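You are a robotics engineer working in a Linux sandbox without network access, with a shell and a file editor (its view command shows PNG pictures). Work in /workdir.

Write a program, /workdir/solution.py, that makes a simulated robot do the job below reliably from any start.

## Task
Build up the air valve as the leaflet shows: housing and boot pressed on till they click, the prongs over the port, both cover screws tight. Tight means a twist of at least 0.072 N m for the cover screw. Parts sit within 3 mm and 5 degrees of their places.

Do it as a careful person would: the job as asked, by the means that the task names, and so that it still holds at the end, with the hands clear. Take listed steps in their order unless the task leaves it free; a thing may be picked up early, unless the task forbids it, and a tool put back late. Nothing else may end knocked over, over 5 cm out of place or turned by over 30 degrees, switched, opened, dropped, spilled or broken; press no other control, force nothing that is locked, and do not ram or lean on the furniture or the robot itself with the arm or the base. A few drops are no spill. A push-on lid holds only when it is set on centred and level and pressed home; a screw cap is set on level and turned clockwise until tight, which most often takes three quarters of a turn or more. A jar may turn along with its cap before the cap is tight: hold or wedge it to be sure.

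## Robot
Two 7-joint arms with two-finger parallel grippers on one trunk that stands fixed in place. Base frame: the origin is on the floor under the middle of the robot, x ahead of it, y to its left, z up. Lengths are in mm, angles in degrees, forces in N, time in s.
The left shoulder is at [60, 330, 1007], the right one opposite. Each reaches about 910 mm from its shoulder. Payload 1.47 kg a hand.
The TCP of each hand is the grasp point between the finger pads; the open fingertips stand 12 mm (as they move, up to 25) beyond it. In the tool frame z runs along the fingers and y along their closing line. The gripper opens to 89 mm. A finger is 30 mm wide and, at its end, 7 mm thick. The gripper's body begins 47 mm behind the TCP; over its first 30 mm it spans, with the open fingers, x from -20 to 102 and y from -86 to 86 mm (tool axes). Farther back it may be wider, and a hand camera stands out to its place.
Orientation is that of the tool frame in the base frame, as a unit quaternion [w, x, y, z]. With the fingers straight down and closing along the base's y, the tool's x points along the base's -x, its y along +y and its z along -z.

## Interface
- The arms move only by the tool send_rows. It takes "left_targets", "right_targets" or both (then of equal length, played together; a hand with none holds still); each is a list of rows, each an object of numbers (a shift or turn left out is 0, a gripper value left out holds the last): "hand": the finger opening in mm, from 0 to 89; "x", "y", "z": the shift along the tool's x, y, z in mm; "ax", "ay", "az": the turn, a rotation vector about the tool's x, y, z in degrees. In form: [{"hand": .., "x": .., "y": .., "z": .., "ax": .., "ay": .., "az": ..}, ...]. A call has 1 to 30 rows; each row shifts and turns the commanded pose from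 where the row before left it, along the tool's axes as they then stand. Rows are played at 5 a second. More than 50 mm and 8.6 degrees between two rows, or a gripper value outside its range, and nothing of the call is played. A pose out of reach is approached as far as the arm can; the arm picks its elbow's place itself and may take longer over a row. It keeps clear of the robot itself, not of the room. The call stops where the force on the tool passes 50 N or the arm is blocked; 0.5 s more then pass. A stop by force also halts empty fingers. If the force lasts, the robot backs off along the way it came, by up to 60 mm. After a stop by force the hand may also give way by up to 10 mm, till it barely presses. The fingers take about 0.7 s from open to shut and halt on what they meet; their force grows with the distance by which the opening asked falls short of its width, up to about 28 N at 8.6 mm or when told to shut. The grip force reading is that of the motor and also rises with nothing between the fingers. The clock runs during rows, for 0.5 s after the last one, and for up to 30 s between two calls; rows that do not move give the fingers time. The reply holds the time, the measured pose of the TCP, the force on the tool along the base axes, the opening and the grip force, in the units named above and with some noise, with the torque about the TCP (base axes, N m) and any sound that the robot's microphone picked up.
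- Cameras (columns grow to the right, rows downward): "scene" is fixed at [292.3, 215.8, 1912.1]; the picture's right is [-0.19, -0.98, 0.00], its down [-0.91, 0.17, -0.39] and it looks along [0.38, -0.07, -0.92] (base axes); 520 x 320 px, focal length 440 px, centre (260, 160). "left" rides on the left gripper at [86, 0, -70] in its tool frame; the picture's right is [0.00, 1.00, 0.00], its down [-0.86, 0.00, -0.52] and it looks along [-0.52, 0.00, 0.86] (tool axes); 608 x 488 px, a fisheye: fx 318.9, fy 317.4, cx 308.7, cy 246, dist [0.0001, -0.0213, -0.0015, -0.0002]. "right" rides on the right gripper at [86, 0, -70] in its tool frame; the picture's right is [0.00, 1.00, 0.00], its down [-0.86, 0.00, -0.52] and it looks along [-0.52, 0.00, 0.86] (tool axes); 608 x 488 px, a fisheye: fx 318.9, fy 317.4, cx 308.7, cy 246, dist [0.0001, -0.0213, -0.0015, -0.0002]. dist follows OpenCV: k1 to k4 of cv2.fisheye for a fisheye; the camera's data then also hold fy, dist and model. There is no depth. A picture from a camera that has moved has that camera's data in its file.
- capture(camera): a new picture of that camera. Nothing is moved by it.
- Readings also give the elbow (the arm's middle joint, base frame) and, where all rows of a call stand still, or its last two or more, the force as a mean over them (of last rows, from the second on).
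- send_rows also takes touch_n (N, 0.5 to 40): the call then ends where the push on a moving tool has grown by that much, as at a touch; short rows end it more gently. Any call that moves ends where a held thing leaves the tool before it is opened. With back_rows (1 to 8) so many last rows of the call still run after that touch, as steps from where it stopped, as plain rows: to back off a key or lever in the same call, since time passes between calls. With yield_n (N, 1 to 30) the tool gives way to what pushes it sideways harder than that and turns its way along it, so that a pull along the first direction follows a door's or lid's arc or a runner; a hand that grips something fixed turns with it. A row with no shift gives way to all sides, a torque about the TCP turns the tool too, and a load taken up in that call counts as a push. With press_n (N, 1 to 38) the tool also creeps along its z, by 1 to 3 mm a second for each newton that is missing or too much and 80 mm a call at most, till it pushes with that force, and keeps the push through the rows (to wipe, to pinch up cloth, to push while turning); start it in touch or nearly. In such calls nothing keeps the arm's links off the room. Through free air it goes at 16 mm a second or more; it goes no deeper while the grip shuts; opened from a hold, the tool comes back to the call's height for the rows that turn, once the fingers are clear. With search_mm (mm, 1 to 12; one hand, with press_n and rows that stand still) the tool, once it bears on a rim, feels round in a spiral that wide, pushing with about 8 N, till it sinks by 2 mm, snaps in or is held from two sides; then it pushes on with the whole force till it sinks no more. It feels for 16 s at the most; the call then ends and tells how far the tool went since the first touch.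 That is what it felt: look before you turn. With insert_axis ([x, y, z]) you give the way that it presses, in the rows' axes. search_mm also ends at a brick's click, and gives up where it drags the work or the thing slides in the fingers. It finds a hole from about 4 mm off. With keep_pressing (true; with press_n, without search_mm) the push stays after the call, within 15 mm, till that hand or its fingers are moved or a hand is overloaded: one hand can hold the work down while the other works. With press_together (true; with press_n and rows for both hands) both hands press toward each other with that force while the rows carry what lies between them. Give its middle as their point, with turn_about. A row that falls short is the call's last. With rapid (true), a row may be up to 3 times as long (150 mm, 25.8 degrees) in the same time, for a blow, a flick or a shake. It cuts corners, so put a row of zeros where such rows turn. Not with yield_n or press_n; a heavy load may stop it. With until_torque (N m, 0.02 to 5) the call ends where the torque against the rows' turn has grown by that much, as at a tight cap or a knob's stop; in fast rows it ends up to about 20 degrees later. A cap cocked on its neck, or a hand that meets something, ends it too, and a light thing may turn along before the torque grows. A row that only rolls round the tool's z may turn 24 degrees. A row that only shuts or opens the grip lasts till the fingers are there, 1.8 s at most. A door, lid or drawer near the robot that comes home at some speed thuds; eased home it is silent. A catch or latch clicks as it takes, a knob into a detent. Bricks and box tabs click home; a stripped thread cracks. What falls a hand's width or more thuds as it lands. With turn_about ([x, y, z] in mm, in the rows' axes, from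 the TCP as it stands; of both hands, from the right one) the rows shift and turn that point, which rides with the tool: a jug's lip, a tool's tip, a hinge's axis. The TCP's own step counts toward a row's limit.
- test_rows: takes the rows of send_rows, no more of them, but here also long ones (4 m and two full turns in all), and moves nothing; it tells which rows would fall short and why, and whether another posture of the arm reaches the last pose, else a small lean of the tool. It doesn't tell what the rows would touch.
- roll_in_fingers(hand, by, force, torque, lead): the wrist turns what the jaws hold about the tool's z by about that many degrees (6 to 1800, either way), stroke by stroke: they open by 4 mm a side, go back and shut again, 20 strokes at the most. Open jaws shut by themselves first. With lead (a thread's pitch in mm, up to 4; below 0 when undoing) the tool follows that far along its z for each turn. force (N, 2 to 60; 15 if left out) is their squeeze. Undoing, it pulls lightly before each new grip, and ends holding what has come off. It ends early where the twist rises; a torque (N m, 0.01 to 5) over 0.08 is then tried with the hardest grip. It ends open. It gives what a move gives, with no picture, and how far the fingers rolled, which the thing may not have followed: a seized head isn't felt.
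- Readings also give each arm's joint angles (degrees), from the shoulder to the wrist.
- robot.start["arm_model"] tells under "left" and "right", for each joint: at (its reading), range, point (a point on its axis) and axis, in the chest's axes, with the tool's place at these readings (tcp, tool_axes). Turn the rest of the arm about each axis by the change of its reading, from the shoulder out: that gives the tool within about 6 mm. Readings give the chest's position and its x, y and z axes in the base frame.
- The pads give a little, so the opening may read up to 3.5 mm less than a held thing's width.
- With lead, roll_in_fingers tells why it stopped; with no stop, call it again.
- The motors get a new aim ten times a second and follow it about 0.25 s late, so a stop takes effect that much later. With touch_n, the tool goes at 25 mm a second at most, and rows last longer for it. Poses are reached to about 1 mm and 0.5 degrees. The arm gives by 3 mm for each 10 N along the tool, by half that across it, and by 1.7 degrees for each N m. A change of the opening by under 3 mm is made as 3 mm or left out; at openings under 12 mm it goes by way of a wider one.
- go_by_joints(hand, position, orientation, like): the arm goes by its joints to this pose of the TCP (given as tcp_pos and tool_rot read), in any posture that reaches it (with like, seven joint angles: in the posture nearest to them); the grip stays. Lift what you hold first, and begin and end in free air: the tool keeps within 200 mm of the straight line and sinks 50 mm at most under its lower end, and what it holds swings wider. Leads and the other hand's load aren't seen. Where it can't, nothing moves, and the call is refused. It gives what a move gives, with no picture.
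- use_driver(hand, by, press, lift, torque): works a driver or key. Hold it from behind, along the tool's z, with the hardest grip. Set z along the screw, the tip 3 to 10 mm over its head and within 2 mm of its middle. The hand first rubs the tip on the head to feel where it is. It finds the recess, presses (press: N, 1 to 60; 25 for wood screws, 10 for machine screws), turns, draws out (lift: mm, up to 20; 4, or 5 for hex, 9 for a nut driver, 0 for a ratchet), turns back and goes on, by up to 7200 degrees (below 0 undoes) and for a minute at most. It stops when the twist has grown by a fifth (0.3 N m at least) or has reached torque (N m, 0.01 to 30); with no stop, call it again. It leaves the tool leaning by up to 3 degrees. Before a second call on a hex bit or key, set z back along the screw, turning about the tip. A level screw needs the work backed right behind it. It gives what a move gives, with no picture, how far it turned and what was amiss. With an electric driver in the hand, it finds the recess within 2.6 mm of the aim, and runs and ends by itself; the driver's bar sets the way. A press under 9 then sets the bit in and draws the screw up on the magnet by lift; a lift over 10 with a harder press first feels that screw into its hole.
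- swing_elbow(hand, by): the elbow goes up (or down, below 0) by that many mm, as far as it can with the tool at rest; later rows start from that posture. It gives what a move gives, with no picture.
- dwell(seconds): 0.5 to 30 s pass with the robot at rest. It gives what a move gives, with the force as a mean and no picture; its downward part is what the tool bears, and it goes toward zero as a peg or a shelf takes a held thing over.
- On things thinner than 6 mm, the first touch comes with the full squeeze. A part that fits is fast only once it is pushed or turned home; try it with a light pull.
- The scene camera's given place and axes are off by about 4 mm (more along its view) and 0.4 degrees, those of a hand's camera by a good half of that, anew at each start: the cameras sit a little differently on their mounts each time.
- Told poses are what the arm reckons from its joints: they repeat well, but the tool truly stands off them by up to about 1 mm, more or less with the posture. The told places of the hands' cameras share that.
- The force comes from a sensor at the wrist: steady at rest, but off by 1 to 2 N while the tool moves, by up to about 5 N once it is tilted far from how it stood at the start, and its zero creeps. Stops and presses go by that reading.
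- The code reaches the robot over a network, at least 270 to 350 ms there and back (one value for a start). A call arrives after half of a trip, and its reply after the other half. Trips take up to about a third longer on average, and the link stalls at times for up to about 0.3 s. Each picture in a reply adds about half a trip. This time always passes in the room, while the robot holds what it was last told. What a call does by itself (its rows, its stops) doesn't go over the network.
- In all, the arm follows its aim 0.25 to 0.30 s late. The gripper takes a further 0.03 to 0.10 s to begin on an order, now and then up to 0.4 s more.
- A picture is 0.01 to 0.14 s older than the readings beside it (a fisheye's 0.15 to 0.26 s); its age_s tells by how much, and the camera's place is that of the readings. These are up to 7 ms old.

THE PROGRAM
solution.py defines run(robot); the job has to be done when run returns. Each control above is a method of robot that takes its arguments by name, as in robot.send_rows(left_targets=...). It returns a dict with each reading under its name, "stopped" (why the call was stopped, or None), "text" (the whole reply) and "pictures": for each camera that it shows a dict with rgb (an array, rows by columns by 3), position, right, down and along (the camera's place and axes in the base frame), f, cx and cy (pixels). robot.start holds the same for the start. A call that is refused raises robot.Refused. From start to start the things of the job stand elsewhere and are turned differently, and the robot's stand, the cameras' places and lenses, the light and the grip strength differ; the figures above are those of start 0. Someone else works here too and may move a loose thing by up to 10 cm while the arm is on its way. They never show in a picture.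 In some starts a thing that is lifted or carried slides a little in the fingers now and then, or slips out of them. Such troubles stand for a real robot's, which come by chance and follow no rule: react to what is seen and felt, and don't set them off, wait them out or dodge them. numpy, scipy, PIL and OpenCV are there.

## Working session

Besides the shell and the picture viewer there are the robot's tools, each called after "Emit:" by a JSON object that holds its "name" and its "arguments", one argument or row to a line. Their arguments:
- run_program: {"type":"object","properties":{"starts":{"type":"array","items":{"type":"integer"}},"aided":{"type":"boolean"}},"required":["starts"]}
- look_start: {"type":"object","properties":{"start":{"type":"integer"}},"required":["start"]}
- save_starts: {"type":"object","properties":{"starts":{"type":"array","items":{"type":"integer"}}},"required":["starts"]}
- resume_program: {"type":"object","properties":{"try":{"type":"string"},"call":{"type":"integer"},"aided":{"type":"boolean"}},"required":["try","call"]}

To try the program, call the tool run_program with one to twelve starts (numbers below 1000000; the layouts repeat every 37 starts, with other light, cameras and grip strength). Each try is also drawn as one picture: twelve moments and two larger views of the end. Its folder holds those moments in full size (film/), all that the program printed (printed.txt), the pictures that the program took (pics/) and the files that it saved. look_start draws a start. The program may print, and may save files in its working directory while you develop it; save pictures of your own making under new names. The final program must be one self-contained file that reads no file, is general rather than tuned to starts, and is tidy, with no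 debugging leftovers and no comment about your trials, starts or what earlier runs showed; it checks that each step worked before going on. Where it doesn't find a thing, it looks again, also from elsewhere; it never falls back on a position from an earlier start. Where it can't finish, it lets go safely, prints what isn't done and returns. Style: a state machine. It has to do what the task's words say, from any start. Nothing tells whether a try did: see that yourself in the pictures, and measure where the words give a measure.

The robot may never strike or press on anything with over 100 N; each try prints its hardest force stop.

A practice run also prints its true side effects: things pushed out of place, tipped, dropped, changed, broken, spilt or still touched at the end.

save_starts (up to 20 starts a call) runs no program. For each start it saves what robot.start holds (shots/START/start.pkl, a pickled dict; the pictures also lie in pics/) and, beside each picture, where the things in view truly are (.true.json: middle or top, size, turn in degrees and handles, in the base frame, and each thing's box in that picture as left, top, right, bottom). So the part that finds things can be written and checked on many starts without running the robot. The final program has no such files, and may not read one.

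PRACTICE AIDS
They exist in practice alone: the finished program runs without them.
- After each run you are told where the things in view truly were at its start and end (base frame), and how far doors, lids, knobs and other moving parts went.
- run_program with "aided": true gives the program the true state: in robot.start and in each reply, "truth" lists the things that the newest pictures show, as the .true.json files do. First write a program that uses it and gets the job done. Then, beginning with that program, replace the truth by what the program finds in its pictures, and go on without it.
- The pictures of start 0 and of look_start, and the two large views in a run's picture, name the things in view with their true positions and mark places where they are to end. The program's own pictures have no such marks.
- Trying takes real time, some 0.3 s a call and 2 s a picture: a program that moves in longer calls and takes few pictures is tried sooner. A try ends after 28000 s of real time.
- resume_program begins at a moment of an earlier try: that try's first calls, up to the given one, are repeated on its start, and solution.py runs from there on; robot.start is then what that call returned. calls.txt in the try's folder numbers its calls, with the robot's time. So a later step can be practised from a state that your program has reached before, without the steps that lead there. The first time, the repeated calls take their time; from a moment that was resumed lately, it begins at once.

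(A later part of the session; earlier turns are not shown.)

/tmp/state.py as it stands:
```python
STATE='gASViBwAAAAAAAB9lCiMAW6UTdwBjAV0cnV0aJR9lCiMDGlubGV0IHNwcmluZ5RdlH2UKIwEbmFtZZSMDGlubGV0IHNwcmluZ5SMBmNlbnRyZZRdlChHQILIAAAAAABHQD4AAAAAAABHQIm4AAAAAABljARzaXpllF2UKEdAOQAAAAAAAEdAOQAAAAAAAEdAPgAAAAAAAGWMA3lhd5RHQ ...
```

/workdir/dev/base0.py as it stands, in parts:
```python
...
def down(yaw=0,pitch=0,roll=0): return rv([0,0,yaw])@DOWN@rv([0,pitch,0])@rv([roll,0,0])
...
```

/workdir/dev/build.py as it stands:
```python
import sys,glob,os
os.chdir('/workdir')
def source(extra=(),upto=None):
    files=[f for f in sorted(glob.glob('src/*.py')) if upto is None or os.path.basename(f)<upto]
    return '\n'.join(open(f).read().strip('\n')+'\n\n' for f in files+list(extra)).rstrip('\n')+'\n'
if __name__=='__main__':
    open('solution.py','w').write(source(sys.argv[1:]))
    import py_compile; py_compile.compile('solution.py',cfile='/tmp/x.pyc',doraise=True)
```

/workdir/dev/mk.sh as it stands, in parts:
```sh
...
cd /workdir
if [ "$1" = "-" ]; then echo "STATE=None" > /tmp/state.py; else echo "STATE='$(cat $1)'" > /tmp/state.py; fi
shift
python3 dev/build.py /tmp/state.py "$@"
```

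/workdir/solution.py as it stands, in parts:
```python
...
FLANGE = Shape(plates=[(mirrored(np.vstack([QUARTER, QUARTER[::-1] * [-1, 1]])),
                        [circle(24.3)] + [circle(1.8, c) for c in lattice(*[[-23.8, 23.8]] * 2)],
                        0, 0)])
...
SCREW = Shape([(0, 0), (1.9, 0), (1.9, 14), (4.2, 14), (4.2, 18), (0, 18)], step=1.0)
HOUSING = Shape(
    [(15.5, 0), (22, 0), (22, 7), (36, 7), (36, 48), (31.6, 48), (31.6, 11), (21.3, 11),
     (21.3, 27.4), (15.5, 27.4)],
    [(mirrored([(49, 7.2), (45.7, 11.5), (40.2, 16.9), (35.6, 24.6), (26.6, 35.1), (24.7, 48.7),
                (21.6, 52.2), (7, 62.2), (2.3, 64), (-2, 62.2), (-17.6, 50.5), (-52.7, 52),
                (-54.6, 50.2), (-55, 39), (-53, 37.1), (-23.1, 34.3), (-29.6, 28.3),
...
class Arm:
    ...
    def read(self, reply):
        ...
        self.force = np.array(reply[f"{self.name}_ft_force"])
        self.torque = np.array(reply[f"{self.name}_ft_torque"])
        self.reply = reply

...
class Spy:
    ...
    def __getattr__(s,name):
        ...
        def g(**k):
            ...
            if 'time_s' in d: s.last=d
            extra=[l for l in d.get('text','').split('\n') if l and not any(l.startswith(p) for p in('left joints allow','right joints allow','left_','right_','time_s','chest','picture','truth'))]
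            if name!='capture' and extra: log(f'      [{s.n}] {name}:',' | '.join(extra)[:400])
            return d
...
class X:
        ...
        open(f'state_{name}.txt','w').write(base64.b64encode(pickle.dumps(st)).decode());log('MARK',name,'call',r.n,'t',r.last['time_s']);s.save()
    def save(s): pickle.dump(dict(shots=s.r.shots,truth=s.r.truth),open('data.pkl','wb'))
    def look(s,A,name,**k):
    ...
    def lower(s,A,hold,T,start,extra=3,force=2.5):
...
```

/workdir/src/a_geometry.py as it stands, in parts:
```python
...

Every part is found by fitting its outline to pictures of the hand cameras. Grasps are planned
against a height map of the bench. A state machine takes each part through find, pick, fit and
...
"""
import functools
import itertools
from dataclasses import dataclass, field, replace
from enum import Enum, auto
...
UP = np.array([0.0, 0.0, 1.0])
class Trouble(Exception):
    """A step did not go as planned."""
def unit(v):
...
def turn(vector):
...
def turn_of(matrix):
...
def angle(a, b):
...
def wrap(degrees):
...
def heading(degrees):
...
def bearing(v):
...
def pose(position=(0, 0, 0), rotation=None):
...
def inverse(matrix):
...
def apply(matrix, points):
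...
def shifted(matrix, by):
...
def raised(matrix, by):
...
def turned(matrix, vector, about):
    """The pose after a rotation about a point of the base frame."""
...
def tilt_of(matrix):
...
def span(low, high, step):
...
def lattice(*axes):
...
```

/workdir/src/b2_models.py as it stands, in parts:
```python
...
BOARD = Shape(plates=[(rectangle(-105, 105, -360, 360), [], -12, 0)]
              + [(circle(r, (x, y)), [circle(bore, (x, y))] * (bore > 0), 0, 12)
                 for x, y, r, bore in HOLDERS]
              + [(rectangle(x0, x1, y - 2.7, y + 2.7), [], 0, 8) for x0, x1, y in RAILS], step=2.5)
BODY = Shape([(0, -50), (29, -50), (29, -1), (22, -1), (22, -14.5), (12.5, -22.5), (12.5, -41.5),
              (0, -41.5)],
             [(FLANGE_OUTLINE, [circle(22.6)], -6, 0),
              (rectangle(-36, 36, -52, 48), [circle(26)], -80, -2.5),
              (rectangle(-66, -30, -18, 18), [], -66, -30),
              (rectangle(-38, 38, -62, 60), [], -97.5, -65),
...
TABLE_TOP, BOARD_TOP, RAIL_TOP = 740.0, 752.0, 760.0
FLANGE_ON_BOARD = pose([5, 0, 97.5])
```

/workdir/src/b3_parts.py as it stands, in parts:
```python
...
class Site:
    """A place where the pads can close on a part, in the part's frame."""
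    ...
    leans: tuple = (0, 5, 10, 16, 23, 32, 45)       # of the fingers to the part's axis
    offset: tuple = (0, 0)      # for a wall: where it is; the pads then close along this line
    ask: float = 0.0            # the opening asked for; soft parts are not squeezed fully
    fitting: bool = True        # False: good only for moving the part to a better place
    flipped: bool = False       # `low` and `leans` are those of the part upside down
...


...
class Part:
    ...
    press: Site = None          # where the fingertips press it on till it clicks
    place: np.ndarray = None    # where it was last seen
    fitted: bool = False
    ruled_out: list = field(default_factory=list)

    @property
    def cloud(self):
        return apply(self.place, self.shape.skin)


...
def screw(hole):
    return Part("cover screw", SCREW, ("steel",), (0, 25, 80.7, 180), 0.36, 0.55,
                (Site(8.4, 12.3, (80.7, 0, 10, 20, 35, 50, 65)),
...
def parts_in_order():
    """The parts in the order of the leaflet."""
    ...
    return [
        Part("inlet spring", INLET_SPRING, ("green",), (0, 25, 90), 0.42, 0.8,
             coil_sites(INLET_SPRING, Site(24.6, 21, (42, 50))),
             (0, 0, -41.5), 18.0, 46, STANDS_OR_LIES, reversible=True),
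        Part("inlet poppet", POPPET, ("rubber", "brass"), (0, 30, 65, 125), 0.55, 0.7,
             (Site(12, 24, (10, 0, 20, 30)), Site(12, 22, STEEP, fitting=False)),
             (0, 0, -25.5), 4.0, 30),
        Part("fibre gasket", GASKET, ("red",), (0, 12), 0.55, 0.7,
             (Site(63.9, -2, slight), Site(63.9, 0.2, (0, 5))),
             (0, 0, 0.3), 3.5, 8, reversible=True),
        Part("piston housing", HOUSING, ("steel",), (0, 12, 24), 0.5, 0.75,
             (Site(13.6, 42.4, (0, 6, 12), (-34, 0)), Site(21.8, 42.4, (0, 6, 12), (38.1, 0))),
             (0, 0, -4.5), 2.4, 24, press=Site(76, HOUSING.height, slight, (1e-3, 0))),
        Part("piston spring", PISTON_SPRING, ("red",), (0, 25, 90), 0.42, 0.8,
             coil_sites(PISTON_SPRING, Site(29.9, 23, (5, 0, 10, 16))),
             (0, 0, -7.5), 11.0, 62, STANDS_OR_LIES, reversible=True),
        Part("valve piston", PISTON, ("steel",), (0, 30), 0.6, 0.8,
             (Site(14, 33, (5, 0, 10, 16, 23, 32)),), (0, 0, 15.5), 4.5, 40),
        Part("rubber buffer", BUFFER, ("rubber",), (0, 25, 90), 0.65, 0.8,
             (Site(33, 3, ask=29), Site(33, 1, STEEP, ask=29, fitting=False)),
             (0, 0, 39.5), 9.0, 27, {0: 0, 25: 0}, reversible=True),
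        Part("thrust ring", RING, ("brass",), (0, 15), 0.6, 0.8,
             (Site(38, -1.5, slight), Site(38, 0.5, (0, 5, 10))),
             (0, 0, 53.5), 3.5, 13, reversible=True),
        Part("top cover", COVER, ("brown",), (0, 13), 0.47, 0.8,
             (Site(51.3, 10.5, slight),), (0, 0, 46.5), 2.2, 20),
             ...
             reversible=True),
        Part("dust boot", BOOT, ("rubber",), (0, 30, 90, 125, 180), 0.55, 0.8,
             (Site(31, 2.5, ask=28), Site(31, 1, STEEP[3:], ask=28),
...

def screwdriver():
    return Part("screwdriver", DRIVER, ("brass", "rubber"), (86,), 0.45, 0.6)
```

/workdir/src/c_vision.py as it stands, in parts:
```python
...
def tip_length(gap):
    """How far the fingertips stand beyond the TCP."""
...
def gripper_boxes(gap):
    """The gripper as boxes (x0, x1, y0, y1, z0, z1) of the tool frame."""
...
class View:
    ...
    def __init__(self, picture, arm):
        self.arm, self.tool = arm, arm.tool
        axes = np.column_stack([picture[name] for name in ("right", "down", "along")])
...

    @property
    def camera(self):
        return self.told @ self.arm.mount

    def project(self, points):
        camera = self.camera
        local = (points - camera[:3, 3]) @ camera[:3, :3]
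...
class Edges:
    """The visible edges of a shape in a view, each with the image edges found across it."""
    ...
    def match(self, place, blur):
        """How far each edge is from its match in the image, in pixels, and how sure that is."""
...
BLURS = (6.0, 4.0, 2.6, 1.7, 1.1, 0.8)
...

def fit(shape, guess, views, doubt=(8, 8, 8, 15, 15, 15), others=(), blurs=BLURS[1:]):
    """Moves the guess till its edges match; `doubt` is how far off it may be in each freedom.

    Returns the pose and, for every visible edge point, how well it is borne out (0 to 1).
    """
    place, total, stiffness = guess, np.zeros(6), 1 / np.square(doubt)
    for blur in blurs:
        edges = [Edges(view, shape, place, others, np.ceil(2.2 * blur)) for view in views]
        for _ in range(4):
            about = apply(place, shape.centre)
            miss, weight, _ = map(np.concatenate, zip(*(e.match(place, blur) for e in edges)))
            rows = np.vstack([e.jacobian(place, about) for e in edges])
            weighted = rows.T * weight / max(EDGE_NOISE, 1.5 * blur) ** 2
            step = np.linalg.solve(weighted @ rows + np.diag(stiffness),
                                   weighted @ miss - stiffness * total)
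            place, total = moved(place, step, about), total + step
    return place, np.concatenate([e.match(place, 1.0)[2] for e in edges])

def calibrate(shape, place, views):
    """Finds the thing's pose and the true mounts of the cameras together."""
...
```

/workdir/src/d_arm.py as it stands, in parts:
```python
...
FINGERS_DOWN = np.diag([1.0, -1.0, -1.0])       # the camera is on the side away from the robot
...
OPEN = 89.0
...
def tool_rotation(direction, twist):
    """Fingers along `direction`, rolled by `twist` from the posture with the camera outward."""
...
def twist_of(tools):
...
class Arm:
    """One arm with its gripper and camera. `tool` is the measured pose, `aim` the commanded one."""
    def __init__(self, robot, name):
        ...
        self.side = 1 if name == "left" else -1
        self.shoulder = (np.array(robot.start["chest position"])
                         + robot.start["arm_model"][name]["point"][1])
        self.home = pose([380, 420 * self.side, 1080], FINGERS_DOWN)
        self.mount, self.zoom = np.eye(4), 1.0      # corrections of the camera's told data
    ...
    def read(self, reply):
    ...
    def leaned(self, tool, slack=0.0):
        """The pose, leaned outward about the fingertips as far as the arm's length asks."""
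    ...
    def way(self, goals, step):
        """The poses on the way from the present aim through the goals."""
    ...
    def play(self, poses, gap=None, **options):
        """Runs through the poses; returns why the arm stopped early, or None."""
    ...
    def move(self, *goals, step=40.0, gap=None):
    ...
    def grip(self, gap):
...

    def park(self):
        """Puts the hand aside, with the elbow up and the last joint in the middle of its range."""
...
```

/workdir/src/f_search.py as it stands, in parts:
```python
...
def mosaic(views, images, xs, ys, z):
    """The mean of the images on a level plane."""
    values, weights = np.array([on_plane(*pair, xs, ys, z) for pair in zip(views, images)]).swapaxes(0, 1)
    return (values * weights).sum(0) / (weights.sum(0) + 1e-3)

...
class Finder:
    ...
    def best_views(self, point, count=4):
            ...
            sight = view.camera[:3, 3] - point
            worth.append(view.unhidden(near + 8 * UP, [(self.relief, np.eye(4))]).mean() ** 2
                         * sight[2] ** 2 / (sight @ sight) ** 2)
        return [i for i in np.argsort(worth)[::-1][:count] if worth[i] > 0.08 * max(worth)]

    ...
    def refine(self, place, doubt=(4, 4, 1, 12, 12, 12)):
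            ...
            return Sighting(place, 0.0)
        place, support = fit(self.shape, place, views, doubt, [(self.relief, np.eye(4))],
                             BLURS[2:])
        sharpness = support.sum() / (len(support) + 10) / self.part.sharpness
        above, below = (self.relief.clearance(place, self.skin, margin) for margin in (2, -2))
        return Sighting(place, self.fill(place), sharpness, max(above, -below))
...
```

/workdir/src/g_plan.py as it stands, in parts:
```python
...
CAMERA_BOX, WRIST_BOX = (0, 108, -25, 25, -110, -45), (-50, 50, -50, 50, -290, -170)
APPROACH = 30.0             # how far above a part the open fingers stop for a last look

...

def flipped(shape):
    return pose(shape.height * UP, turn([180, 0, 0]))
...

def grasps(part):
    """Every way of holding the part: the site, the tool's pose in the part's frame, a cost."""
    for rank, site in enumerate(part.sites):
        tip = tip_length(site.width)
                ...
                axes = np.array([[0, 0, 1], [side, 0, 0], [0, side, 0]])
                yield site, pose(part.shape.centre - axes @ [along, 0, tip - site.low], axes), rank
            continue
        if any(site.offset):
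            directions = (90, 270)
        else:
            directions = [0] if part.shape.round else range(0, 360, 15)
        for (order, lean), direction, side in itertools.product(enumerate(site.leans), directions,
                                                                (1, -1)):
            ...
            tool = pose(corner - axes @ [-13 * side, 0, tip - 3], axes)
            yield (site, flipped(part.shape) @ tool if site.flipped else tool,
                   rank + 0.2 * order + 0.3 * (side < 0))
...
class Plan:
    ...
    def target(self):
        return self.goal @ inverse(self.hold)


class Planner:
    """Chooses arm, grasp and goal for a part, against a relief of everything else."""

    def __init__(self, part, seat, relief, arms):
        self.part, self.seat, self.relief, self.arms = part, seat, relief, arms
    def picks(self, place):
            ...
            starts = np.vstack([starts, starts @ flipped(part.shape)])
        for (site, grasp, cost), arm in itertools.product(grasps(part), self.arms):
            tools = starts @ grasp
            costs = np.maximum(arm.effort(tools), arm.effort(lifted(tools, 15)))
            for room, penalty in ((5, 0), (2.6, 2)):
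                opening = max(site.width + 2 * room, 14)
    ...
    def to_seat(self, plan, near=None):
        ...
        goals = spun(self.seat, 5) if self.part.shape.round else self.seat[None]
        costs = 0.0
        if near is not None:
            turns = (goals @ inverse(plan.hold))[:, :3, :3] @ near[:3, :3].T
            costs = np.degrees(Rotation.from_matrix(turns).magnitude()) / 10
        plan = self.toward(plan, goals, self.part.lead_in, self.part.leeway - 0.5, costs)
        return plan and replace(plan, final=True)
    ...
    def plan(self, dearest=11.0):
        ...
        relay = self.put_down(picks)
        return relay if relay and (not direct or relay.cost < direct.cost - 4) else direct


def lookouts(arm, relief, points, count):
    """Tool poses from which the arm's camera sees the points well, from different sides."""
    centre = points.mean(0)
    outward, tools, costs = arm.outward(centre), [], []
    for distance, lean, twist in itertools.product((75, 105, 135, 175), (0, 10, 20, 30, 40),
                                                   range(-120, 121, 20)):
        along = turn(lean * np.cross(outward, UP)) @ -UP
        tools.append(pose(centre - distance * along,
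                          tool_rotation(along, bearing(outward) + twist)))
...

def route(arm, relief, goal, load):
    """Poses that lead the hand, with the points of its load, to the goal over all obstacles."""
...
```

```bash
cd /workdir; python3 - <<'EOF'
import re
def sub(path, a, b, n=1):
    s=open(path).read(); assert s.count(a)>=1, (path,a); open(path,'w').write(s.replace(a,b) if n==0 else s.replace(a,b,n))
# fit with a frame for the doubts
sub('src/c_vision.py','''def fit(shape, guess, views, doubt=(8, 8, 8, 15, 15, 15), others=(), blurs=BLURS[1:]):
    """Moves the guess till its edges match; `doubt` is how far off it may be in each freedom.

    Returns the pose and, for every visible edge point, how well it is borne out (0 to 1).
    """
    place, total, stiffness = guess, np.zeros(6), 1 / np.square(doubt)
    for blur in blurs:
        edges = [Edges(view, shape, place, others, np.ceil(2.2 * blur)) for view in views]
        for _ in range(4):
            about = apply(place, shape.centre)
''','''def fit(shape, guess, views, doubt, others=(), blurs=BLURS[2:], frame=None):
    """Moves the guess till its edges match.

    `doubt` is how far off the guess may be along and about the axes of `frame`. Returns the pose
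    and, for every visible edge point, how well the pictures bear it out (0 to 1).
    """
    frame = pose(apply(guess, shape.centre)) if frame is None else frame
    axes, pivot = np.kron(np.eye(2), frame[:3, :3]), apply(inverse(guess), frame[:3, 3])
    place, total, stiffness = guess, np.zeros(6), axes / np.square(doubt) @ axes.T
    for blur in blurs:
        edges = [Edges(view, shape, place, others, np.ceil(2.2 * blur)) for view in views]
        for _ in range(4):
            about = apply(place, pivot)
''')
sub('src/c_vision.py','''            step = np.linalg.solve(weighted @ rows + np.diag(stiffness),
                                   weighted @ miss - stiffness * total)
''','''            step = np.linalg.solve(weighted @ rows + stiffness, weighted @ miss - stiffness @ total)
''')
sub('src/c_vision.py','''def calibrate(shape, place, views):''','''def borne_out(support):
    return support.sum() / (len(support) + 10)


def pose_in_hand(shape, hold, view, others):
    """A held part's pose in the tool's frame: as it was grasped, unless it has slid or swung."""
    skin = apply(hold, shape.skin)
    pads = gripper_boxes(view.gap)[0]
    beyond = np.maximum(np.maximum(pads[::2] - skin, skin - pads[1::2]), 0)
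    distance = np.linalg.norm(beyond, axis=1)
    contact = apply(view.tool, skin[distance < distance.min() + 1].mean(0) * [1, 0, 1])
    place, closing = view.tool @ hold, view.tool[:3, 1]
    upward = unit(UP - closing * closing[2])
    frame = pose(contact, np.column_stack([np.cross(closing, upward), closing, upward]))
    best, support = fit(shape, place, [view], (0.4, 0.3, 0.3, 0.4, 0.5, 0.4), others, BLURS[3:],
                        frame)
    score = 1.15 * borne_out(support) + 0.02
    for slide, swung in itertools.product((0, 4, 9), (0, -12, 12, -25, 25)):
        guess = shifted(turned(place, swung * closing, contact), -slide * upward)
        found, support = fit(shape, guess, [view], (0.5, 0.4, 3, 1, 7, 1), others, frame=frame)
        if borne_out(support) * (1 - 0.003 * abs(swung) - 0.005 * slide) > score:
            best, score = found, borne_out(support)
    return inverse(view.tool) @ best


def calibrate(shape, place, views):''')
sub('src/c_vision.py','self.arm, self.tool = arm, arm.tool','self.arm, self.tool, self.gap = arm, arm.tool, arm.gap')
sub('src/f_search.py','''[(self.relief, np.eye(4))],
                             BLURS[2:])
        sharpness = support.sum() / (len(support) + 10) / self.part.sharpness
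''','''[(self.relief, np.eye(4))])
        sharpness = borne_out(support) / self.part.sharpness
''')
sub('src/f_search.py','''    values, weights = np.array([on_plane(*pair, xs, ys, z) for pair in zip(views, images)]).swapaxes(0, 1)
''','''    layers = [on_plane(view, image, xs, ys, z) for view, image in zip(views, images)]
    values, weights = np.swapaxes(layers, 0, 1)
''')
sub('src/f_search.py','''    @property
    def merit(self):''','''    @property
    def convincing(self):
        return self.fill > 0.3 and self.sharpness > 0.6 and self.merit > 1.8

    @property
    def merit(self):''')
# sites
sub('src/b3_parts.py','''    offset: tuple = (0, 0)      # for a wall: where it is; the pads then close along this line
''','''    offset: tuple = (0, 0)      # for a wall: where it is
    bearings: tuple = ()        # of the pads' faces, where only certain ones will do
''')
sub('src/b3_parts.py','''             (Site(13.6, 42.4, (0, 6, 12), (-34, 0)), Site(21.8, 42.4, (0, 6, 12), (38.1, 0))),
             (0, 0, -4.5), 2.4, 24, press=Site(76, HOUSING.height, slight, (1e-3, 0))),''','''             (Site(13.6, 42.4, (0, 6, 12), (-34, 0), (90, 270)),
              Site(21.8, 42.4, (0, 6, 12), (38.1, 0), (90, 270))),
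             (0, 0, -4.5), 2.4, 24, press=Site(76, HOUSING.height, slight, bearings=(0, 180))),''')
sub('src/b3_parts.py','''    place: np.ndarray = None    # where it was last seen
    fitted: bool = False
    ruled_out: list = field(default_factory=list)
''','''    place: np.ndarray = None    # where it was last seen
    fitted: bool = False
    setbacks: int = 0
    ruled_out: list = field(default_factory=list)       # spots where it turned out not to be
    shunned: list = field(default_factory=list)         # tool poses of grasps that failed
''')
sub('src/g_plan.py','''def grasps(part):
    """Every way of holding the part: the site, the tool's pose in the part's frame, a cost."""
    for rank, site in enumerate(part.sites):''','''def grasps(shape, sites):
    """Every way of holding a shape: the site, the tool's pose in the shape's frame, a cost."""
    for rank, site in enumerate(sites):''')
sub('src/g_plan.py','pose(part.shape.centre - axes','pose(shape.centre - axes')
sub('src/g_plan.py','''        if any(site.offset):
            directions = (90, 270)
        else:
            directions = [0] if part.shape.round else range(0, 360, 15)
''','''        directions = site.bearings or ([0] if shape.round else range(0, 360, 15))
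''')
sub('src/g_plan.py','flipped(part.shape) @ tool if','flipped(shape) @ tool if')
sub('src/g_plan.py','''        for (site, grasp, cost), arm in itertools.product(grasps(part), self.arms):
            tools = starts @ grasp
            costs = np.maximum(arm.effort(tools), arm.effort(lifted(tools, 15)))
''','''        for (site, grasp, cost), arm in itertools.product(grasps(part.shape, part.sites),
                                                          self.arms):
            tools = starts @ grasp
            costs = np.maximum(arm.effort(tools), arm.effort(lifted(tools, 15)))
            for failed in part.shunned:
                costs += 3 * np.clip(1 - turns_from(tools, failed) / 50, 0, 1)
''')
sub('src/g_plan.py','''        costs = 0.0
        if near is not None:
            turns = (goals @ inverse(plan.hold))[:, :3, :3] @ near[:3, :3].T
            costs = np.degrees(Rotation.from_matrix(turns).magnitude()) / 10
''','''        costs = 0.0 if near is None else turns_from(goals @ inverse(plan.hold), near) / 10
''')
sub('src/g_plan.py','''def flipped(shape):''','''def turns_from(tools, other):
    """By how many degrees each of the poses is turned against the other."""
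    trace = np.sum(tools[:, :3, :3] * other[:3, :3], (1, 2))
    return np.degrees(np.arccos(np.clip((trace - 1) / 2, -1, 1)))


def flipped(shape):''')
sub('src/g_plan.py','''        return self.goal @ inverse(self.hold)
''','''        return self.goal @ inverse(self.hold)

    @property
    def holding(self):
        """Whether the opening of the closed fingers is that of the part."""
        return max(self.site.width - 4.5, self.site.ask + 0.5) < self.arm.gap < self.site.width + 3
''')
sub('src/g_plan.py','''        return relay if relay and (not direct or relay.cost < direct.cost - 4) else direct
''','''        return relay if relay and (not direct or relay.cost < direct.cost - 4) else direct

    def press(self):
        """The arm and the tool's pose with which the fingertips bear on the part at its seat."""
        seats = spun(self.seat, 10) if self.part.shape.round else self.seat[None]
        options = [(cost + effort, arm, tool)
                   for _, grasp, cost in grasps(self.part.shape, [self.part.press])
                   for arm in self.arms
                   for tool, effort in zip(seats @ grasp, arm.effort(lifted(seats @ grasp, 8)))]
        return min(options, key=lambda option: option[0])[1:]
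''')
s=open('src/g_plan.py').read()
s=s[:s.index('def route(')]+'''def route(arm, relief, goal, gap, load):
    """Poses that lead the hand, with the points of its load, to the goal over all obstacles."""
    points = np.vstack([load, *(group[::2] for opening in {round(arm.gap), round(gap)}
                                for group in hand_points(opening))])
    ends = np.array([arm.aim, goal])
    needed = min(14, relief.clearance(ends, points, 10).min() - 0.5)
    lowest = ends[:, 2, 3].min()
    if np.linalg.norm((goal - arm.aim)[:2, 3]) > 50:
        lowest = max(lowest, ABOVE_LOOSE_THINGS - (ends[:, 2, :3] @ points.T).min())
    for height in np.arange(lowest, lowest + 350, 25):
        stops = [arm.leaned(raised(end, height - end[2, 3]), 1.0)
                 for end in ends if end[2, 3] < height] + [goal]
        if relief.clearance(np.array(arm.way(stops, 14)), points, 10).min() >= needed:
            return stops
    raise Trouble("no free way was found")
'''
s=s.replace("APPROACH = 30.0             # how far above a part the open fingers stop for a last look","ABOVE_LOOSE_THINGS = 835.0")
open('src/g_plan.py','w').write(s)
sub('src/d_arm.py','self.home = pose([380, 420 * self.side, 1080], FINGERS_DOWN)','self.home = pose([350, 480 * self.side, 1080], FINGERS_DOWN)')
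sub('src/d_arm.py','''    def park(self):''','''    def unwind(self):
        """Brings the last joint to the middle of its range."""
        self.roll(sum(self.room_to_roll()) / 2)

    def roll_screw(self, by, torque):
        """Turns a screw between the pads, stroke by stroke; returns why it stopped, or None."""
        self.read(self.robot.roll_in_fingers(hand=self.name, by=by, lead=0.5, torque=torque))
        self.aim = self.tool
        return self.reply["stopped"]

    def rise(self, by, step=20.0):
        """Goes straight up, keeping its orientation as long as the arm's length allows."""
        stopped = self.play([self.leaned(raised(self.aim, height), -2.0)
                             for height in span(0, by, step)[1:]])
        if stopped:
            raise Trouble(f"the {self.name} hand was stopped: {stopped}")

    def press(self, force):
        """Pushes straight down; tells whether a click was heard."""
        self.play([self.aim] * 8, press_n=force, insert_axis=(-self.aim[2, :3]).tolist())
        return any(sound in self.reply["text"] for sound in ("snap", "click"))

    def park(self):''')
sub('src/a_geometry.py','import functools\nimport itertools\n','import contextlib\nimport functools\nimport itertools\n')
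EOF
grep -h -i "snap" runs/031_start35/log.txt runs/01[23]_start35/log.txt | cut -c1-300; grep -rhi "click" runs/*/log.txt | cut -c1-300 | sort | uniq -c | head -5
cat > src/h_job.py <<'EOF'

# ------------------------------------------------------------------------------------- the job

SEARCH_ORDER = ("screwdriver", "piston housing", "top cover", "valve piston", "fibre gasket",
                "piston spring", "inlet spring", "thrust ring", "inlet poppet", "rubber buffer",
                "dust boot", "plunger", "cover screw")
GUIDES = {"piston spring": ["piston housing"], "valve piston": ["piston housing"],
          "rubber buffer": ["valve piston"], "thrust ring": ["valve piston"],
          "top cover": ["piston housing"], "cover screw": ["piston housing", "top cover"],
          "plunger": ["top cover"], "dust boot": ["top cover"]}      # what each part goes into
COVER_TOP = 8.4


class Scene:
    """What is known of the bench."""

    def __init__(self, valve):
        self.valve = pose(valve[:3, 3], turn(bearing(valve[:3, 0]) * UP))
        self.board = self.valve @ inverse(FLANGE_ON_BOARD)
        self.board[2, 3] = BOARD_TOP
        self.parts = parts_in_order()
        self.things = [*self.parts, screwdriver()]
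        self.cloth = np.zeros((0, 3))

    def named(self, name):
        return next(part for part in self.parts if part.name == name)

    def assembly(self):
        """The valve as far as it is built, as (shape, pose)."""
        return [(BODY, self.valve)] + [(p.shape, p.place) for p in self.parts if p.fitted]

    def fixed(self):
        return [apply(place, shape.skin) for shape, place in [(BOARD, self.board), *self.assembly()]]

    def loose(self, but=None):
        return [thing for thing in self.things
                if thing.place is not None and not thing.fitted and thing is not but]

    def relief(self, but=None):
        return Relief(self.board, [*self.fixed(), self.cloth, *(t.cloud for t in self.loose(but))])

    def finder(self, part, views, leave_out=()):
        fixed = self.fixed()
        return Finder(part, views, Relief(self.board, fixed),
                      fixed[1:] + [t.cloud for t in self.loose(part) if t not in leave_out])

    def rivals(self, part):
        """The parts that could be taken for this one."""
        return [other for other in self.parts
                if not other.fitted and other.shape is not part.shape
                and set(other.colours) & set(part.colours)
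                and 0.45 < other.shape.radius / part.shape.radius < 2.2]

    def seat(self, part):
        """The part's pose in the finished valve, lined up with the parts that it goes into."""
        seat = self.valve @ pose(part.seat)
        guides = [self.named(name) for name in GUIDES.get(part.name, ())]
        if guides:
            tops = [apply(g.place, [*part.seat[:2], g.shape.height]) for g in guides]
            seat[:2, 3] = np.mean(tops, 0)[:2]
            if not guides[0].shape.round:
                seat[:3, :3] = turn(bearing(guides[0].place[:3, 0]) * UP)
        return seat

    def search(self, views):
        """Finds all loose things roughly, the most distinct ones first."""
        xs, ys = (self.board[i, 3] + np.arange(*BENCH[2 * i:2 * i + 2], 2.5) for i in (0, 1))
        for thing in self.loose():
            thing.place = None
        for thing in sorted(self.things, key=lambda thing: SEARCH_ORDER.index(thing.name)):
            if not thing.fitted:
                thing.place = self.finder(thing, views).search(xs, ys).place
        blue = mosaic(views, [view.colours["blue"] for view in views], xs, ys, TABLE_TOP + 20)
        blue = cv2.morphologyEx(np.uint8(blue > 0.5), cv2.MORPH_OPEN, disc(4))
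        cloth = lattice(xs, ys, [TABLE_TOP + 50])[blue.ravel() > 0]
        self.cloth = cloth[np.linalg.norm((cloth - self.valve[:3, 3])[:, :2], axis=1) > 200]


def overview(eye):
    """The tool's pose with its camera at the eye, looking about straight down."""
    rotation = tool_rotation(turn([0, -18, 0]) @ -UP, 0)
    return pose(eye - rotation @ CAMERA_PLACE, rotation)


class State(Enum):
    ORIENT = auto()
    SURVEY = auto()
    LOCATE = auto()
    PICK = auto()
    PUT_DOWN = auto()
    AIM = auto()
    SEAT = auto()
    PRESS = auto()
    VERIFY = auto()
    TIGHTEN = auto()
    RECOVER = auto()
    FINISH = auto()
    DONE = auto()


class Job:
    """The state machine: each state is a method that returns the next state."""

    MOST_SETBACKS = 12          # for one part
    TIGHT = 0.08                # N m at the wrist; a little more than the screws need
    OFFSETS = [np.zeros(3)] + [radius * heading(start + step)
                               for radius, start in ((0.8, 0), (1.5, 30), (2.3, 0))
                               for step in (0, 180, 60, 240, 120, 300)]

    def __init__(self, robot):
        self.robot = robot
        self.arms = [Arm(robot, "left"), Arm(robot, "right")]
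        self.arm = self.arms[0]     # the one at work; the other stays aside
        self.scene = None
        self.views = []             # the last close looks at the part in turn
        self.plan = None            # only while a part is held
        self.tight = []
        self.orientings = self.surveys = 0

    def run(self):
        state = State.ORIENT
        while state is not State.DONE:
            try:
                state = getattr(self, state.name.lower())()
            except (Trouble, self.robot.Refused) as trouble:
                print(f"{state.name}: {trouble}")
                state = State.RECOVER

    @property
    def part(self):
        """The part whose turn it is; the screws keep it till they are tight."""
        parts = self.scene.parts
        slack = [part for part in parts if part.shape is SCREW and part not in self.tight]
        waiting = [part for part in parts if not part.fitted]
        if slack and all(screw.fitted for screw in slack):
            return slack[0]
        return waiting[0] if waiting else None

    def next_state(self):
        if self.scene is None:
            return State.ORIENT if self.orientings < 4 else State.FINISH
        if self.part is None or self.part.setbacks > self.MOST_SETBACKS:
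            return State.FINISH
        if self.part.fitted:
            return State.TIGHTEN
        return State.SURVEY if self.part.place is None else State.LOCATE

    def planner(self):
        return Planner(self.part, self.scene.seat(self.part), self.scene.relief(self.part),
                       self.arms)

    def nearest_arm(self, point):
        return min(self.arms, key=lambda arm: np.linalg.norm(arm.shoulder - point)
                   - 40 * (arm is self.arm))

    def travel(self, arm, goal, gap=None):
        """Takes the arm, with what it holds, to the goal; the other one goes aside first."""
        relief = self.scene.relief(self.part if self.plan else None)
        load = apply(self.plan.hold, self.part.shape.skin[::3]) if self.plan else np.zeros((0, 3))
        if arm is not self.arm:
            self.arm.move(*route(self.arm, relief, self.arm.home, self.arm.gap, load))
            self.arm = arm
        arm.move(*route(arm, relief, goal, gap or arm.gap, load), gap=gap)

    def inspect(self, arm, cloud, count=2):
        """Close views of the top of a cloud of points."""
        top = cloud[cloud[:, 2] >= np.percentile(cloud[:, 2], 50)]
        views = []
        for tool in lookouts(arm, self.scene.relief(), top[::1 + len(top) // 60], count):
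            self.travel(arm, tool, OPEN)
            views.append(classify(arm.look(), self.scene.board))
        if not views:
            raise Trouble("there is no place to look from")
        return views

    def check_hold(self):
        """Makes sure that the part is in the fingers, and sees how it sits there."""
        plan, view = self.plan, self.arm.look()
        if not plan.holding:
            raise Trouble(f"the {self.part.name} is not in the fingers")
        self.plan = replace(plan, hold=pose_in_hand(self.part.shape, plan.hold, view, ()))

    def let_go(self):
        """Opens the fingers as far as there is room and lifts them clear of the part."""
        arm, part, relief = self.arm, self.part, self.scene.relief(self.part)
        width = max(self.plan.site.width, arm.gap)
        roomy = [gap for gap in (width + 9, width + 6)
                 if relief.clearance(arm.tool, hand_points(round(gap))[0], 1) > -1]
        part.place, self.plan = arm.tool @ self.plan.hold, None
        arm.grip(max(*roomy, width + 4, 14))
        arm.rise(10, step=5)
        arm.rise(max(5, part.cloud[:, 2].max() + 12 - self.lowest_finger(arm.aim)))

    def lowest_finger(self, tool):
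        return apply(tool, hand_points(round(self.arm.gap))[0])[:, 2].min()

    def orient(self):
        """Finds the board and the valve body, and calibrates the cameras on the body's flange."""
        self.orientings += 1
        for arm in [arm for arm in self.arms if not arm.park()]:
            arm.park()
        views = []
        for arm in self.arms:
            arm.mount, arm.zoom = np.eye(4), 1.0
            arm.move(overview([630 - 30 * self.orientings, 180 * arm.side, 1180]), gap=OPEN)
            views.append(classify(arm.look(), pose([620, 30, BOARD_TOP])))
            arm.move(arm.home)
        board = fit(BOARD, find_board(views), views, (8, 8, 0.3, 0.05, 0.05, 2))[0]
        flange, views = pose([*board[:2, 3], BOARD_TOP], board) @ FLANGE_ON_BOARD, []
        for arm in self.arms:
            outward = arm.outward(flange[:3, 3])
            for distance, lean, twist in ((70, 0, -90), (70, 0, 0), (70, 0, 90), (80, 25, 0)):
                along = turn(lean * np.cross(outward, UP)) @ -UP
                arm.move(arm.leaned(pose(flange[:3, 3] - distance * along,
                                         tool_rotation(along, bearing(outward) + twist)), 3))
                views.append(arm.look())
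            arm.move(raised(arm.aim, 60), arm.home)
        flange, support = calibrate(FLANGE, flange, views)
        if borne_out(support) < 0.3:
            raise Trouble("the valve body was not found")
        self.scene = Scene(flange)
        return State.SURVEY

    def survey(self):
        """Looks over the whole bench, each time from somewhat other places."""
        shift, views = 30 * min(self.surveys, 1) * heading(140 * self.surveys), []
        self.surveys += 1
        for arm in sorted(self.arms, key=lambda arm: arm is not self.arm):
            for x, y in ((-90, 60), (90, 100), (90, 300), (-90, 300)):
                eye = apply(self.scene.board, [x, y * arm.side, 315]) + shift
                self.travel(arm, arm.leaned(overview(eye), 3), OPEN)
                views.append(classify(arm.look(), self.scene.board))
        self.scene.search(views)
        if self.part.place is None:
            self.part.ruled_out.clear()
            self.part.setbacks += 2
            raise Trouble(f"the {self.part.name} was not seen")
        return State.LOCATE

    def locate(self):
        """Looks closely at the part; if it is not where it was, looks round that place."""
        scene, part = self.scene, self.part
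        spot = apply(part.place, part.shape.centre)
        self.views = self.inspect(self.nearest_arm(spot), part.cloud, 2 + (part.setbacks > 1))
        finder = scene.finder(part, self.views)
        sighting = finder.examine(spot, 4)
        mistaken = any(scene.finder(rival, self.views, [part]).examine(spot).merit
                       > sighting.merit + 0.3 for rival in scene.rivals(part))
        if sighting.convincing and not mistaken:
            part.place = sighting.place
            return State.PICK
        if mistaken or part.setbacks % 2:
            part.ruled_out.append(spot)
        sighting = finder.search(*(middle + np.arange(-125, 125, 2.5) for middle in spot[:2]))
        part.place = sighting.place if sighting.convincing and not mistaken else None
        part.setbacks += 1
        print(f"The {part.name} is not where it was.")
        return self.next_state()

    def pick(self):
        """Takes the part, after a last look from just above it."""
        part, plan = self.part, self.planner().plan()
        if not plan:
            raise Trouble(f"no way was found to take the {part.name}")
        arm, closing = plan.arm, plan.pick[:3, 1]
        back = unit(UP - closing * closing[2])
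        depth = part.cloud[:, 2].max() - apply(plan.pick, hand_points(round(plan.opening))[0])[:, 2].min()
        self.travel(arm, arm.leaned(shifted(plan.pick, (depth + 16) * back), -1), plan.opening)
        view = classify(arm.look(), self.scene.board)
        doubt = (2, 2, 0.1, 0.5, 0.5, 2)
        if self.scene.finder(part, [view]).refine(part.place, doubt).sharpness < 0.45:
            part.shunned.append(plan.pick)
            part.setbacks += 1
            print(f"The {part.name} is no longer seen under the hand.")
            return self.next_state()
        views = [v for v in self.views if v.arm is arm] + [view]
        place = self.scene.finder(part, views).refine(part.place, doubt).place
        grasp, part.place = place @ inverse(part.place) @ plan.pick, place

        part.shunned.append(plan.pick)
        arm.move(shifted(grasp, (depth + 5) * back))
        arm.steady(arm.aim, 0.6)
        if arm.feel(grasp, 3):
            if np.linalg.norm((grasp - arm.tool)[:3, 3]) > 2.5:
                raise Trouble(f"the fingers met something on the way to the {part.name}")
            arm.rise(0.7)
        error = inverse(arm.tool) @ grasp
        error = pose(error[:3, 3] * [1, 0, 1], turn(turn_of(error) * [0, 1, 0]))
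        arm.grip(plan.site.ask)
        if not plan.holding:
            arm.grip(plan.opening)
            raise Trouble(f"the fingers did not close well on the {part.name}")
        self.plan = replace(plan, pick=arm.tool, hold=error @ plan.hold)
        arm.rise(8, step=4)
        arm.rise(22)
        self.check_hold()
        part.shunned.pop()
        return State.AIM if plan.final else State.PUT_DOWN

    def put_down(self):
        """Sets the part on a free spot, or back where it was, to take it anew."""
        plan = self.plan
        if plan.final:
            plan = (self.planner().put_down([plan], onward=False)
                    or replace(plan, goal=plan.pick @ plan.hold))
        self.plan = replace(plan, final=False)
        self.travel(self.arm, self.arm.leaned(raised(plan.target, 14), -1))
        self.check_hold()
        if not self.arm.feel(raised(self.plan.target, -3), step=2):
            print(f"The {self.part.name} was not felt to touch down.")
        self.let_go()
        self.part.setbacks += 1
        return self.next_state()

    def aim(self):
        """Brings the part over its seat, allowing for the way it sits in the fingers."""
        planner, near = self.planner(), self.plan.target
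        for _ in range(4):
            plan = planner.to_seat(self.plan, near)
            if not plan:
                break
            self.plan, near = plan, plan.target
            above = raised(plan.target, self.part.lead_in + 4)
            if np.linalg.norm((above - self.arm.aim)[:3, 3]) < 2:
                return State.SEAT
            self.travel(self.arm, self.arm.leaned(above, -1))
            self.check_hold()
        self.part.shunned.append(self.plan.pick)
        return State.PUT_DOWN

    def seat(self):
        """Lowers the part by touch; where it stops too high, tries a little to each side."""
        arm, part, plan = self.arm, self.part, self.plan
        height = part.lead_in + 1
        for offset in self.OFFSETS:
            target = shifted(plan.target, offset)
            arm.move(raised(target, height))
            arm.steady(raised(target, height))
            arm.feel(raised(target, -2), step=2)
            if not plan.holding:
                raise Trouble(f"the {part.name} left the fingers")
            excess = (arm.tool @ plan.hold - plan.goal)[2, 3]
            if excess < part.leeway:
                self.let_go()
                return State.PRESS if part.press else State.VERIFY
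            height = max(min(part.lead_in + 1, excess + 7), excess + 4)
            arm.rise(height - excess)
        raise Trouble(f"the {part.name} would not go in")

    def press(self):
        """Presses the part on with the fingertips till it clicks."""
        part = self.part
        arm, tool = self.planner().press()
        self.travel(arm, arm.leaned(raised(tool, 18), -1), part.press.width)
        arm.move(raised(tool, 9))
        arm.feel(raised(tool, -5), 3, step=2)
        clicked = any(arm.press(force) for force in (20, 27, 34))
        arm.play([raised(arm.aim, 8), raised(arm.aim, 16)])
        arm.aim = arm.tool
        arm.rise(12)
        if not clicked:
            print(f"No click was heard from the {part.name}.")
        return State.VERIFY

    def verify(self):
        """Looks whether the part sits where it belongs."""
        scene, part = self.scene, self.part
        part.place = seat = scene.seat(part)
        views = self.inspect(self.arm, part.cloud)
        place, support = fit(part.shape, seat, views, (2, 2, 2, 3, 3, 3), scene.assembly())
        if not part.shape.round:
            place, _ = fit(part.shape, seat, views, (2, 2, 1, 0.02, 0.02, 3), scene.assembly())
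        part.place, part.fitted = place, True
        return self.next_state()

    def tighten(self):
        """Turns a screw down between the pads and checks its twist with the hardest grip."""
        screw, cover = self.part, self.scene.named("top cover")
        head = np.append(self.scene.seat(screw)[:2, 3], cover.place[2, 3] + COVER_TOP)
        arm = min(self.arms, key=lambda arm: np.linalg.norm(arm.shoulder - head))
        rotation = tool_rotation(-UP, bearing(arm.outward(head)))
        tool = arm.leaned(pose(head + tip_length(16) * UP, rotation), 0.0)
        self.travel(arm, arm.leaned(raised(tool, 25), -2), 16)
        for _ in range(6):
            self.straddle(tool)
            stopped = arm.roll_screw(900, self.TIGHT - 0.002)
            if stopped and "twist" not in stopped:
                raise Trouble(f"a screw could not be turned: {stopped}")
            arm.grip(16)
            arm.rise(18)
            arm.unwind()
            if stopped and self.holds_twist(tool):
                self.tight.append(screw)
                return self.next_state()
        raise Trouble("a screw does not get tight")

    def straddle(self, tool):
        """Sets the open fingertips round the head of a screw, just above the cover."""
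        arm = self.arm
        arm.move(raised(tool, 13))
        arm.steady(raised(tool, 13))
        if not arm.feel(raised(tool, -4), step=2) or arm.tool[2, 3] > tool[2, 3] + 2.5:
            raise Trouble("the fingers did not reach the cover beside a screw")
        arm.rise(1.8)

    def holds_twist(self, tool):
        arm = self.arm
        self.straddle(tool)
        arm.grip(0)
        tight = arm.gap > 5 and "torque" in (arm.roll(40, 2, until_torque=self.TIGHT) or "")
        if tight:
            arm.roll(30, 2)
        arm.grip(16)
        arm.rise(18)
        return tight

    def recover(self):
        """Gets the hand clear after a trouble; what it still holds is then put down."""
        arm = self.arm
        if self.scene and self.part:
            self.part.setbacks += 1
        if self.plan and not self.plan.holding:
            self.plan = self.part.place = None
        with contextlib.suppress(Trouble, self.robot.Refused):
            if not self.plan:
                arm.grip(max(arm.gap + 4, 16))
            arm.aim = arm.tool
            arm.rise(40)
        if self.plan and self.part.setbacks <= self.MOST_SETBACKS + 2:
            self.plan = replace(self.plan, final=True)
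            return State.PUT_DOWN
        return self.next_state()

    def finish(self):
        """Takes the hands clear and tells what, if anything, is not done."""
        with contextlib.suppress(Trouble, self.robot.Refused):
            if self.plan:
                self.arm.feel(raised(self.arm.aim, TABLE_TOP - self.arm.aim[2, 3]))
                self.let_go()
            if self.scene:
                self.travel(self.arm, self.arm.home, OPEN)
        parts = self.scene.parts if self.scene else parts_in_order()
        undone = [f"fit the {part.name}" for part in parts if not part.fitted]
        undone += [f"tighten a {part.name}" for part in parts
                   if part.shape is SCREW and part not in self.tight]
        print("Not done: " + ", ".join(undone) if undone else "The valve is built up.")
        return State.DONE


def run(robot):
    Job(robot).run()
EOF
cat > dev/wrap.py <<'EOF'

# ---- dev wrapper
import pickle,base64,time,traceback,builtins
np.set_printoptions(precision=1,suppress=True,linewidth=200)
def log(*a):
    with open('log.txt','a') as f: builtins.print(*a,file=f)
def print(*a): log('  !!',*a)
class Spy:
    def __init__(s,robot,n0=0):
        s.r=robot;s.start=robot.start;s.Refused=robot.Refused;s.n=n0;s.truth=[];s.t=robot.start.get('time_s',0);s.shots=[];s.pic=None
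    def __getattr__(s,name):
        f=getattr(s.r,name)
        def g(**k):
            try: d=f(**k)
            except s.Refused as e: log('     refused',name,str(e)[:200]);raise
            s.n+=1;s.t=d.get('time_s',s.t)
            if name=='capture': s.truth=d.get('truth',[]);s.pic=list(d['pictures'].values())[0]
            extra=[l for l in d.get('text','').split('\n') if l and not l.startswith(('left joints allow','right joints allow','left_','right_','time_s','chest','picture','truth','stopped: the force on the tool changed by as much'))]
            if name!='capture' and extra: log(f'     [{s.n}] {name}:',' | '.join(extra)[:260])
            return d
        return g
J=None
def vs_truth(part,place):
    ts=[t for t in J.robot.truth if t['name'].endswith(part.name)]
    if not ts or place is None: return ''
    c=apply(place,part.shape.centre);t=min(ts,key=lambda t:np.linalg.norm(t['centre']-c))
    return f"TRUE-me {t['centre']-c} tilt {t.get('tilt')}/{tilt_of(place):.0f}"+('' if part.shape.round else f" yaw {t['yaw']}/{bearing(place[:3,0]):.1f}")
def snapshot():
    sc=J.scene;names=[a.name for a in J.arms]
    pl=J.plan and dict(J.plan.__dict__,arm=J.plan.arm.name,site=J.plan.site.__dict__)
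    return dict(n=J.robot.n,arms=[(a.mount,a.zoom,a.aim) for a in J.arms],arm=J.arm.name,plan=pl,surveys=J.surveys,start={k:J.robot.start[k] for k in('arm_model','chest position')},
        scene=sc and dict(valve=sc.valve,cloth=sc.cloth[::1+len(sc.cloth)//1500].astype(np.float32),things=[{k:v for k,v in t.__dict__.items() if k in KEEP} for t in sc.things],tight=[sc.parts.index(p) for p in J.tight]))
KEEP=('place','fitted','setbacks','ruled_out','shunned','clicked')
def restore(job,st):
    for a,m in zip(job.arms,st['arms']): a.mount,a.zoom,a.aim=m
    job.arm=job.arms[st['arm']=='right'];job.surveys=st['surveys']
    if st['scene']:
        sc=job.scene=Scene(st['scene']['valve']);sc.cloth=st['scene']['cloth']
        for t,d in zip(sc.things,st['scene']['things']): t.__dict__.update(d)
        job.tight=[sc.parts[i] for i in st['scene']['tight']]
    if st['plan']: job.plan=Plan(**dict(st['plan'],arm=job.arms[st['plan']['arm']=='right'],site=Site(**st['plan']['site'])))
STATES=[];CUR=[None]
def wrap_state(name):
    f=getattr(Job,name)
    def g(self):
        CUR[0]=name;STATES.append(dict(snapshot(),state=name));pickle.dump(dict(states=STATES,shots=J.robot.shots),open('data.pkl','wb'))
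        p=self.scene and self.part;t0=time.process_time()
        log(f"#{len(STATES)-1} {name.upper()} {p.name if p else ''} call {J.robot.n} t {J.robot.t:.0f}")
        if STOP and STOP(self,name): return State.DONE
        r=f(self);sc=self.scene
        if name=='orient': log('   valve',sc.valve[:3,3],round(bearing(sc.valve[:3,0]),2),[(a.mount[:3,3],turn_of(a.mount)) for a in self.arms])
        if name=='survey': log('   ',' '.join(f"{t.name.split()[-1]}{'-' if t.place is None else (apply(t.place,t.shape.centre)-sc.board[:3,3])[:2].round().astype(int)}t{0 if t.place is None else tilt_of(t.place):.0f}" for t in sc.things if not t.fitted),'cloth',len(sc.cloth))
        if name in('locate','verify') and p.place is not None: log('   at',p.place[:3,3]-(sc.board if name=='locate' else sc.valve)[:3,3],f'tilt {tilt_of(p.place):.1f}',vs_truth(p,p.place))
        if time.process_time()-t0>25: log('   cpu',round(time.process_time()-t0))
        return r
    setattr(Job,name,g)
for _s in State:
    if _s is not State.DONE: wrap_state(_s.name.lower())
def after(owner,name):
    def deco(h):
        f=owner[name] if isinstance(owner,dict) else getattr(owner,name)
        def g(*a,**k):
            r=f(*a,**k);h(r,*a,**k);return r
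        if isinstance(owner,dict): owner[name]=g
        else: setattr(owner,name,g)
    return deco
@after(Arm,'look')
def _(v,A):
    J.robot.shots.append(dict(n=J.robot.n,state=len(STATES)-1,name=CUR[0],pic={k:x for k,x in J.robot.pic.items() if k!='rgb'},tool=A.tool,gap=A.gap,hand=A.name,truth=J.robot.truth,hold=J.plan and J.plan.hold))
@after(Arm,'feel')
def _(r,A,goal,*a,**k): log('   feel',r,'tool-goal',(A.tool-goal)[:3,3],'F',A.force,'gap',A.gap)
@after(Arm,'press')
def _(r,A,f): log('   press',f,r,'z',A.tool[2,3],A.force)
@after(Arm,'roll')
def _(r,A,by,*a,**k):
    if k: log('   roll',by,k,r,A.gap,A.reply[A.name+'_ft_torque'])
@after(Planner,'plan')
def _(pl,P,*a,**k):
    if pl: log(f"   {'seat' if pl.final else 'RELAY'}({pl.arm.name[0]} s{P.part.sites.index(pl.site)} tau{angle(pl.hold[:3,2],-UP):.0f} pt{angle(pl.pick[:3,2],-UP):.0f} tw{twist_of(pl.pick):.0f}>{twist_of(pl.target):.0f} o{pl.opening-pl.site.width:.0f} c{pl.cost:.1f})"+('' if pl.final else f" ->t{tilt_of(pl.goal):.0f} {pl.goal[:2,3]-J.scene.board[:2,3]}"))
@after(Finder,'examine')
def _(s,F,*a,**k):
    if CUR[0]!='survey': log(f'   examine {F.part.name} f{s.fill:.2f} s{s.sharpness:.2f} u{s.unsupported:.1f} t{tilt_of(s.place):.0f}')
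@after(Finder,'refine')
def _(s,F,place,*a,**k):
    if CUR[0]=='pick': log(f'   refine {len(F.views)} f{s.fill:.2f} s{s.sharpness:.2f} d',(s.place-place)[:3,3])
@after(globals(),'pose_in_hand')
def _(h,shape,hold,view,*a,**k): log('   in hand gap',view.gap,'d',apply(h,shape.centre)-apply(hold,shape.centre),turn_of(h@inverse(hold)),vs_truth(J.part,view.tool@h))
@after(globals(),'calibrate')
def _(r,shape,place,views): log('   calibrate d',(r[0]-place)[:3,3],round(borne_out(r[1]),2))
@after(globals(),'fit')
def _(r,shape,guess,*a,**k):
    if CUR[0]=='verify': log(f'   fit d',(r[0]-guess)[:3,3],'tilt',round(tilt_of(r[0]),1),'q',round(borne_out(r[1]),2),len(r[1]))
def run(robot):
    global J
    st=STATE and pickle.loads(base64.b64decode(STATE))
    if st: robot.start=dict(st['start'],**robot.start)
    J=Job(Spy(robot,st['n'] if st else 0))
    if st:
        restore(J,st);first=State[st['state'].upper()];_o=J.orient
        def once():
            del J.orient;return first
        J.orient=once
    try: J.run()
    except Exception: log(traceback.format_exc());raise
    finally: pickle.dump(dict(states=STATES,shots=J.robot.shots),open('data.pkl','wb'));log('END t',J.robot.t,'calls',J.robot.n)
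EOF
cat > dev/mk.py <<'EOF'
"""mk.py [rundir stateindex] [--stop 'expr']: build solution.py with the dev wrapper"""
import sys,pickle,base64,subprocess,os
os.chdir('/workdir');a=sys.argv[1:];stop='None'
if '--stop' in a: i=a.index('--stop');stop='lambda job,name: '+a[i+1];a=a[:i]+a[i+2:]
state='None'
if a:
    st=pickle.load(open(f'{a[0]}/data.pkl','rb'))['states'][int(a[1])]
    if len(a)>2: st['state']=a[2]
    state=repr(base64.b64encode(pickle.dumps(st)).decode());print('resume at call',st['n'],st['state'])
open('/tmp/state.py','w').write(f'STATE={state}\nSTOP={stop}\n')
subprocess.run(['python3','dev/build.py','/tmp/state.py','dev/wrap.py'],check=True)
EOF
python3 dev/mk.py && python3 -m pyflakes solution.py 2>&1 | head; awk 'length>100{print FILENAME": "FNR}' src/*.py
```

```text
      [559] send_rows: heard: snap
      [200] send_rows: left joints allow a turn about the tool's z of: [230.0, -120.0] | heard: snap
      [200] send_rows: heard: snap
python3.13: No module named pyflakes
src/h_job.py: 33
src/h_job.py: 267
```

```bash
cd /workdir
(OMP_NUM_THREADS=1 nohup python3 dev/t_plan.py $(seq 0 36) > /tmp/plans.txt 2>&1 &)
```

```text
(no output)
```

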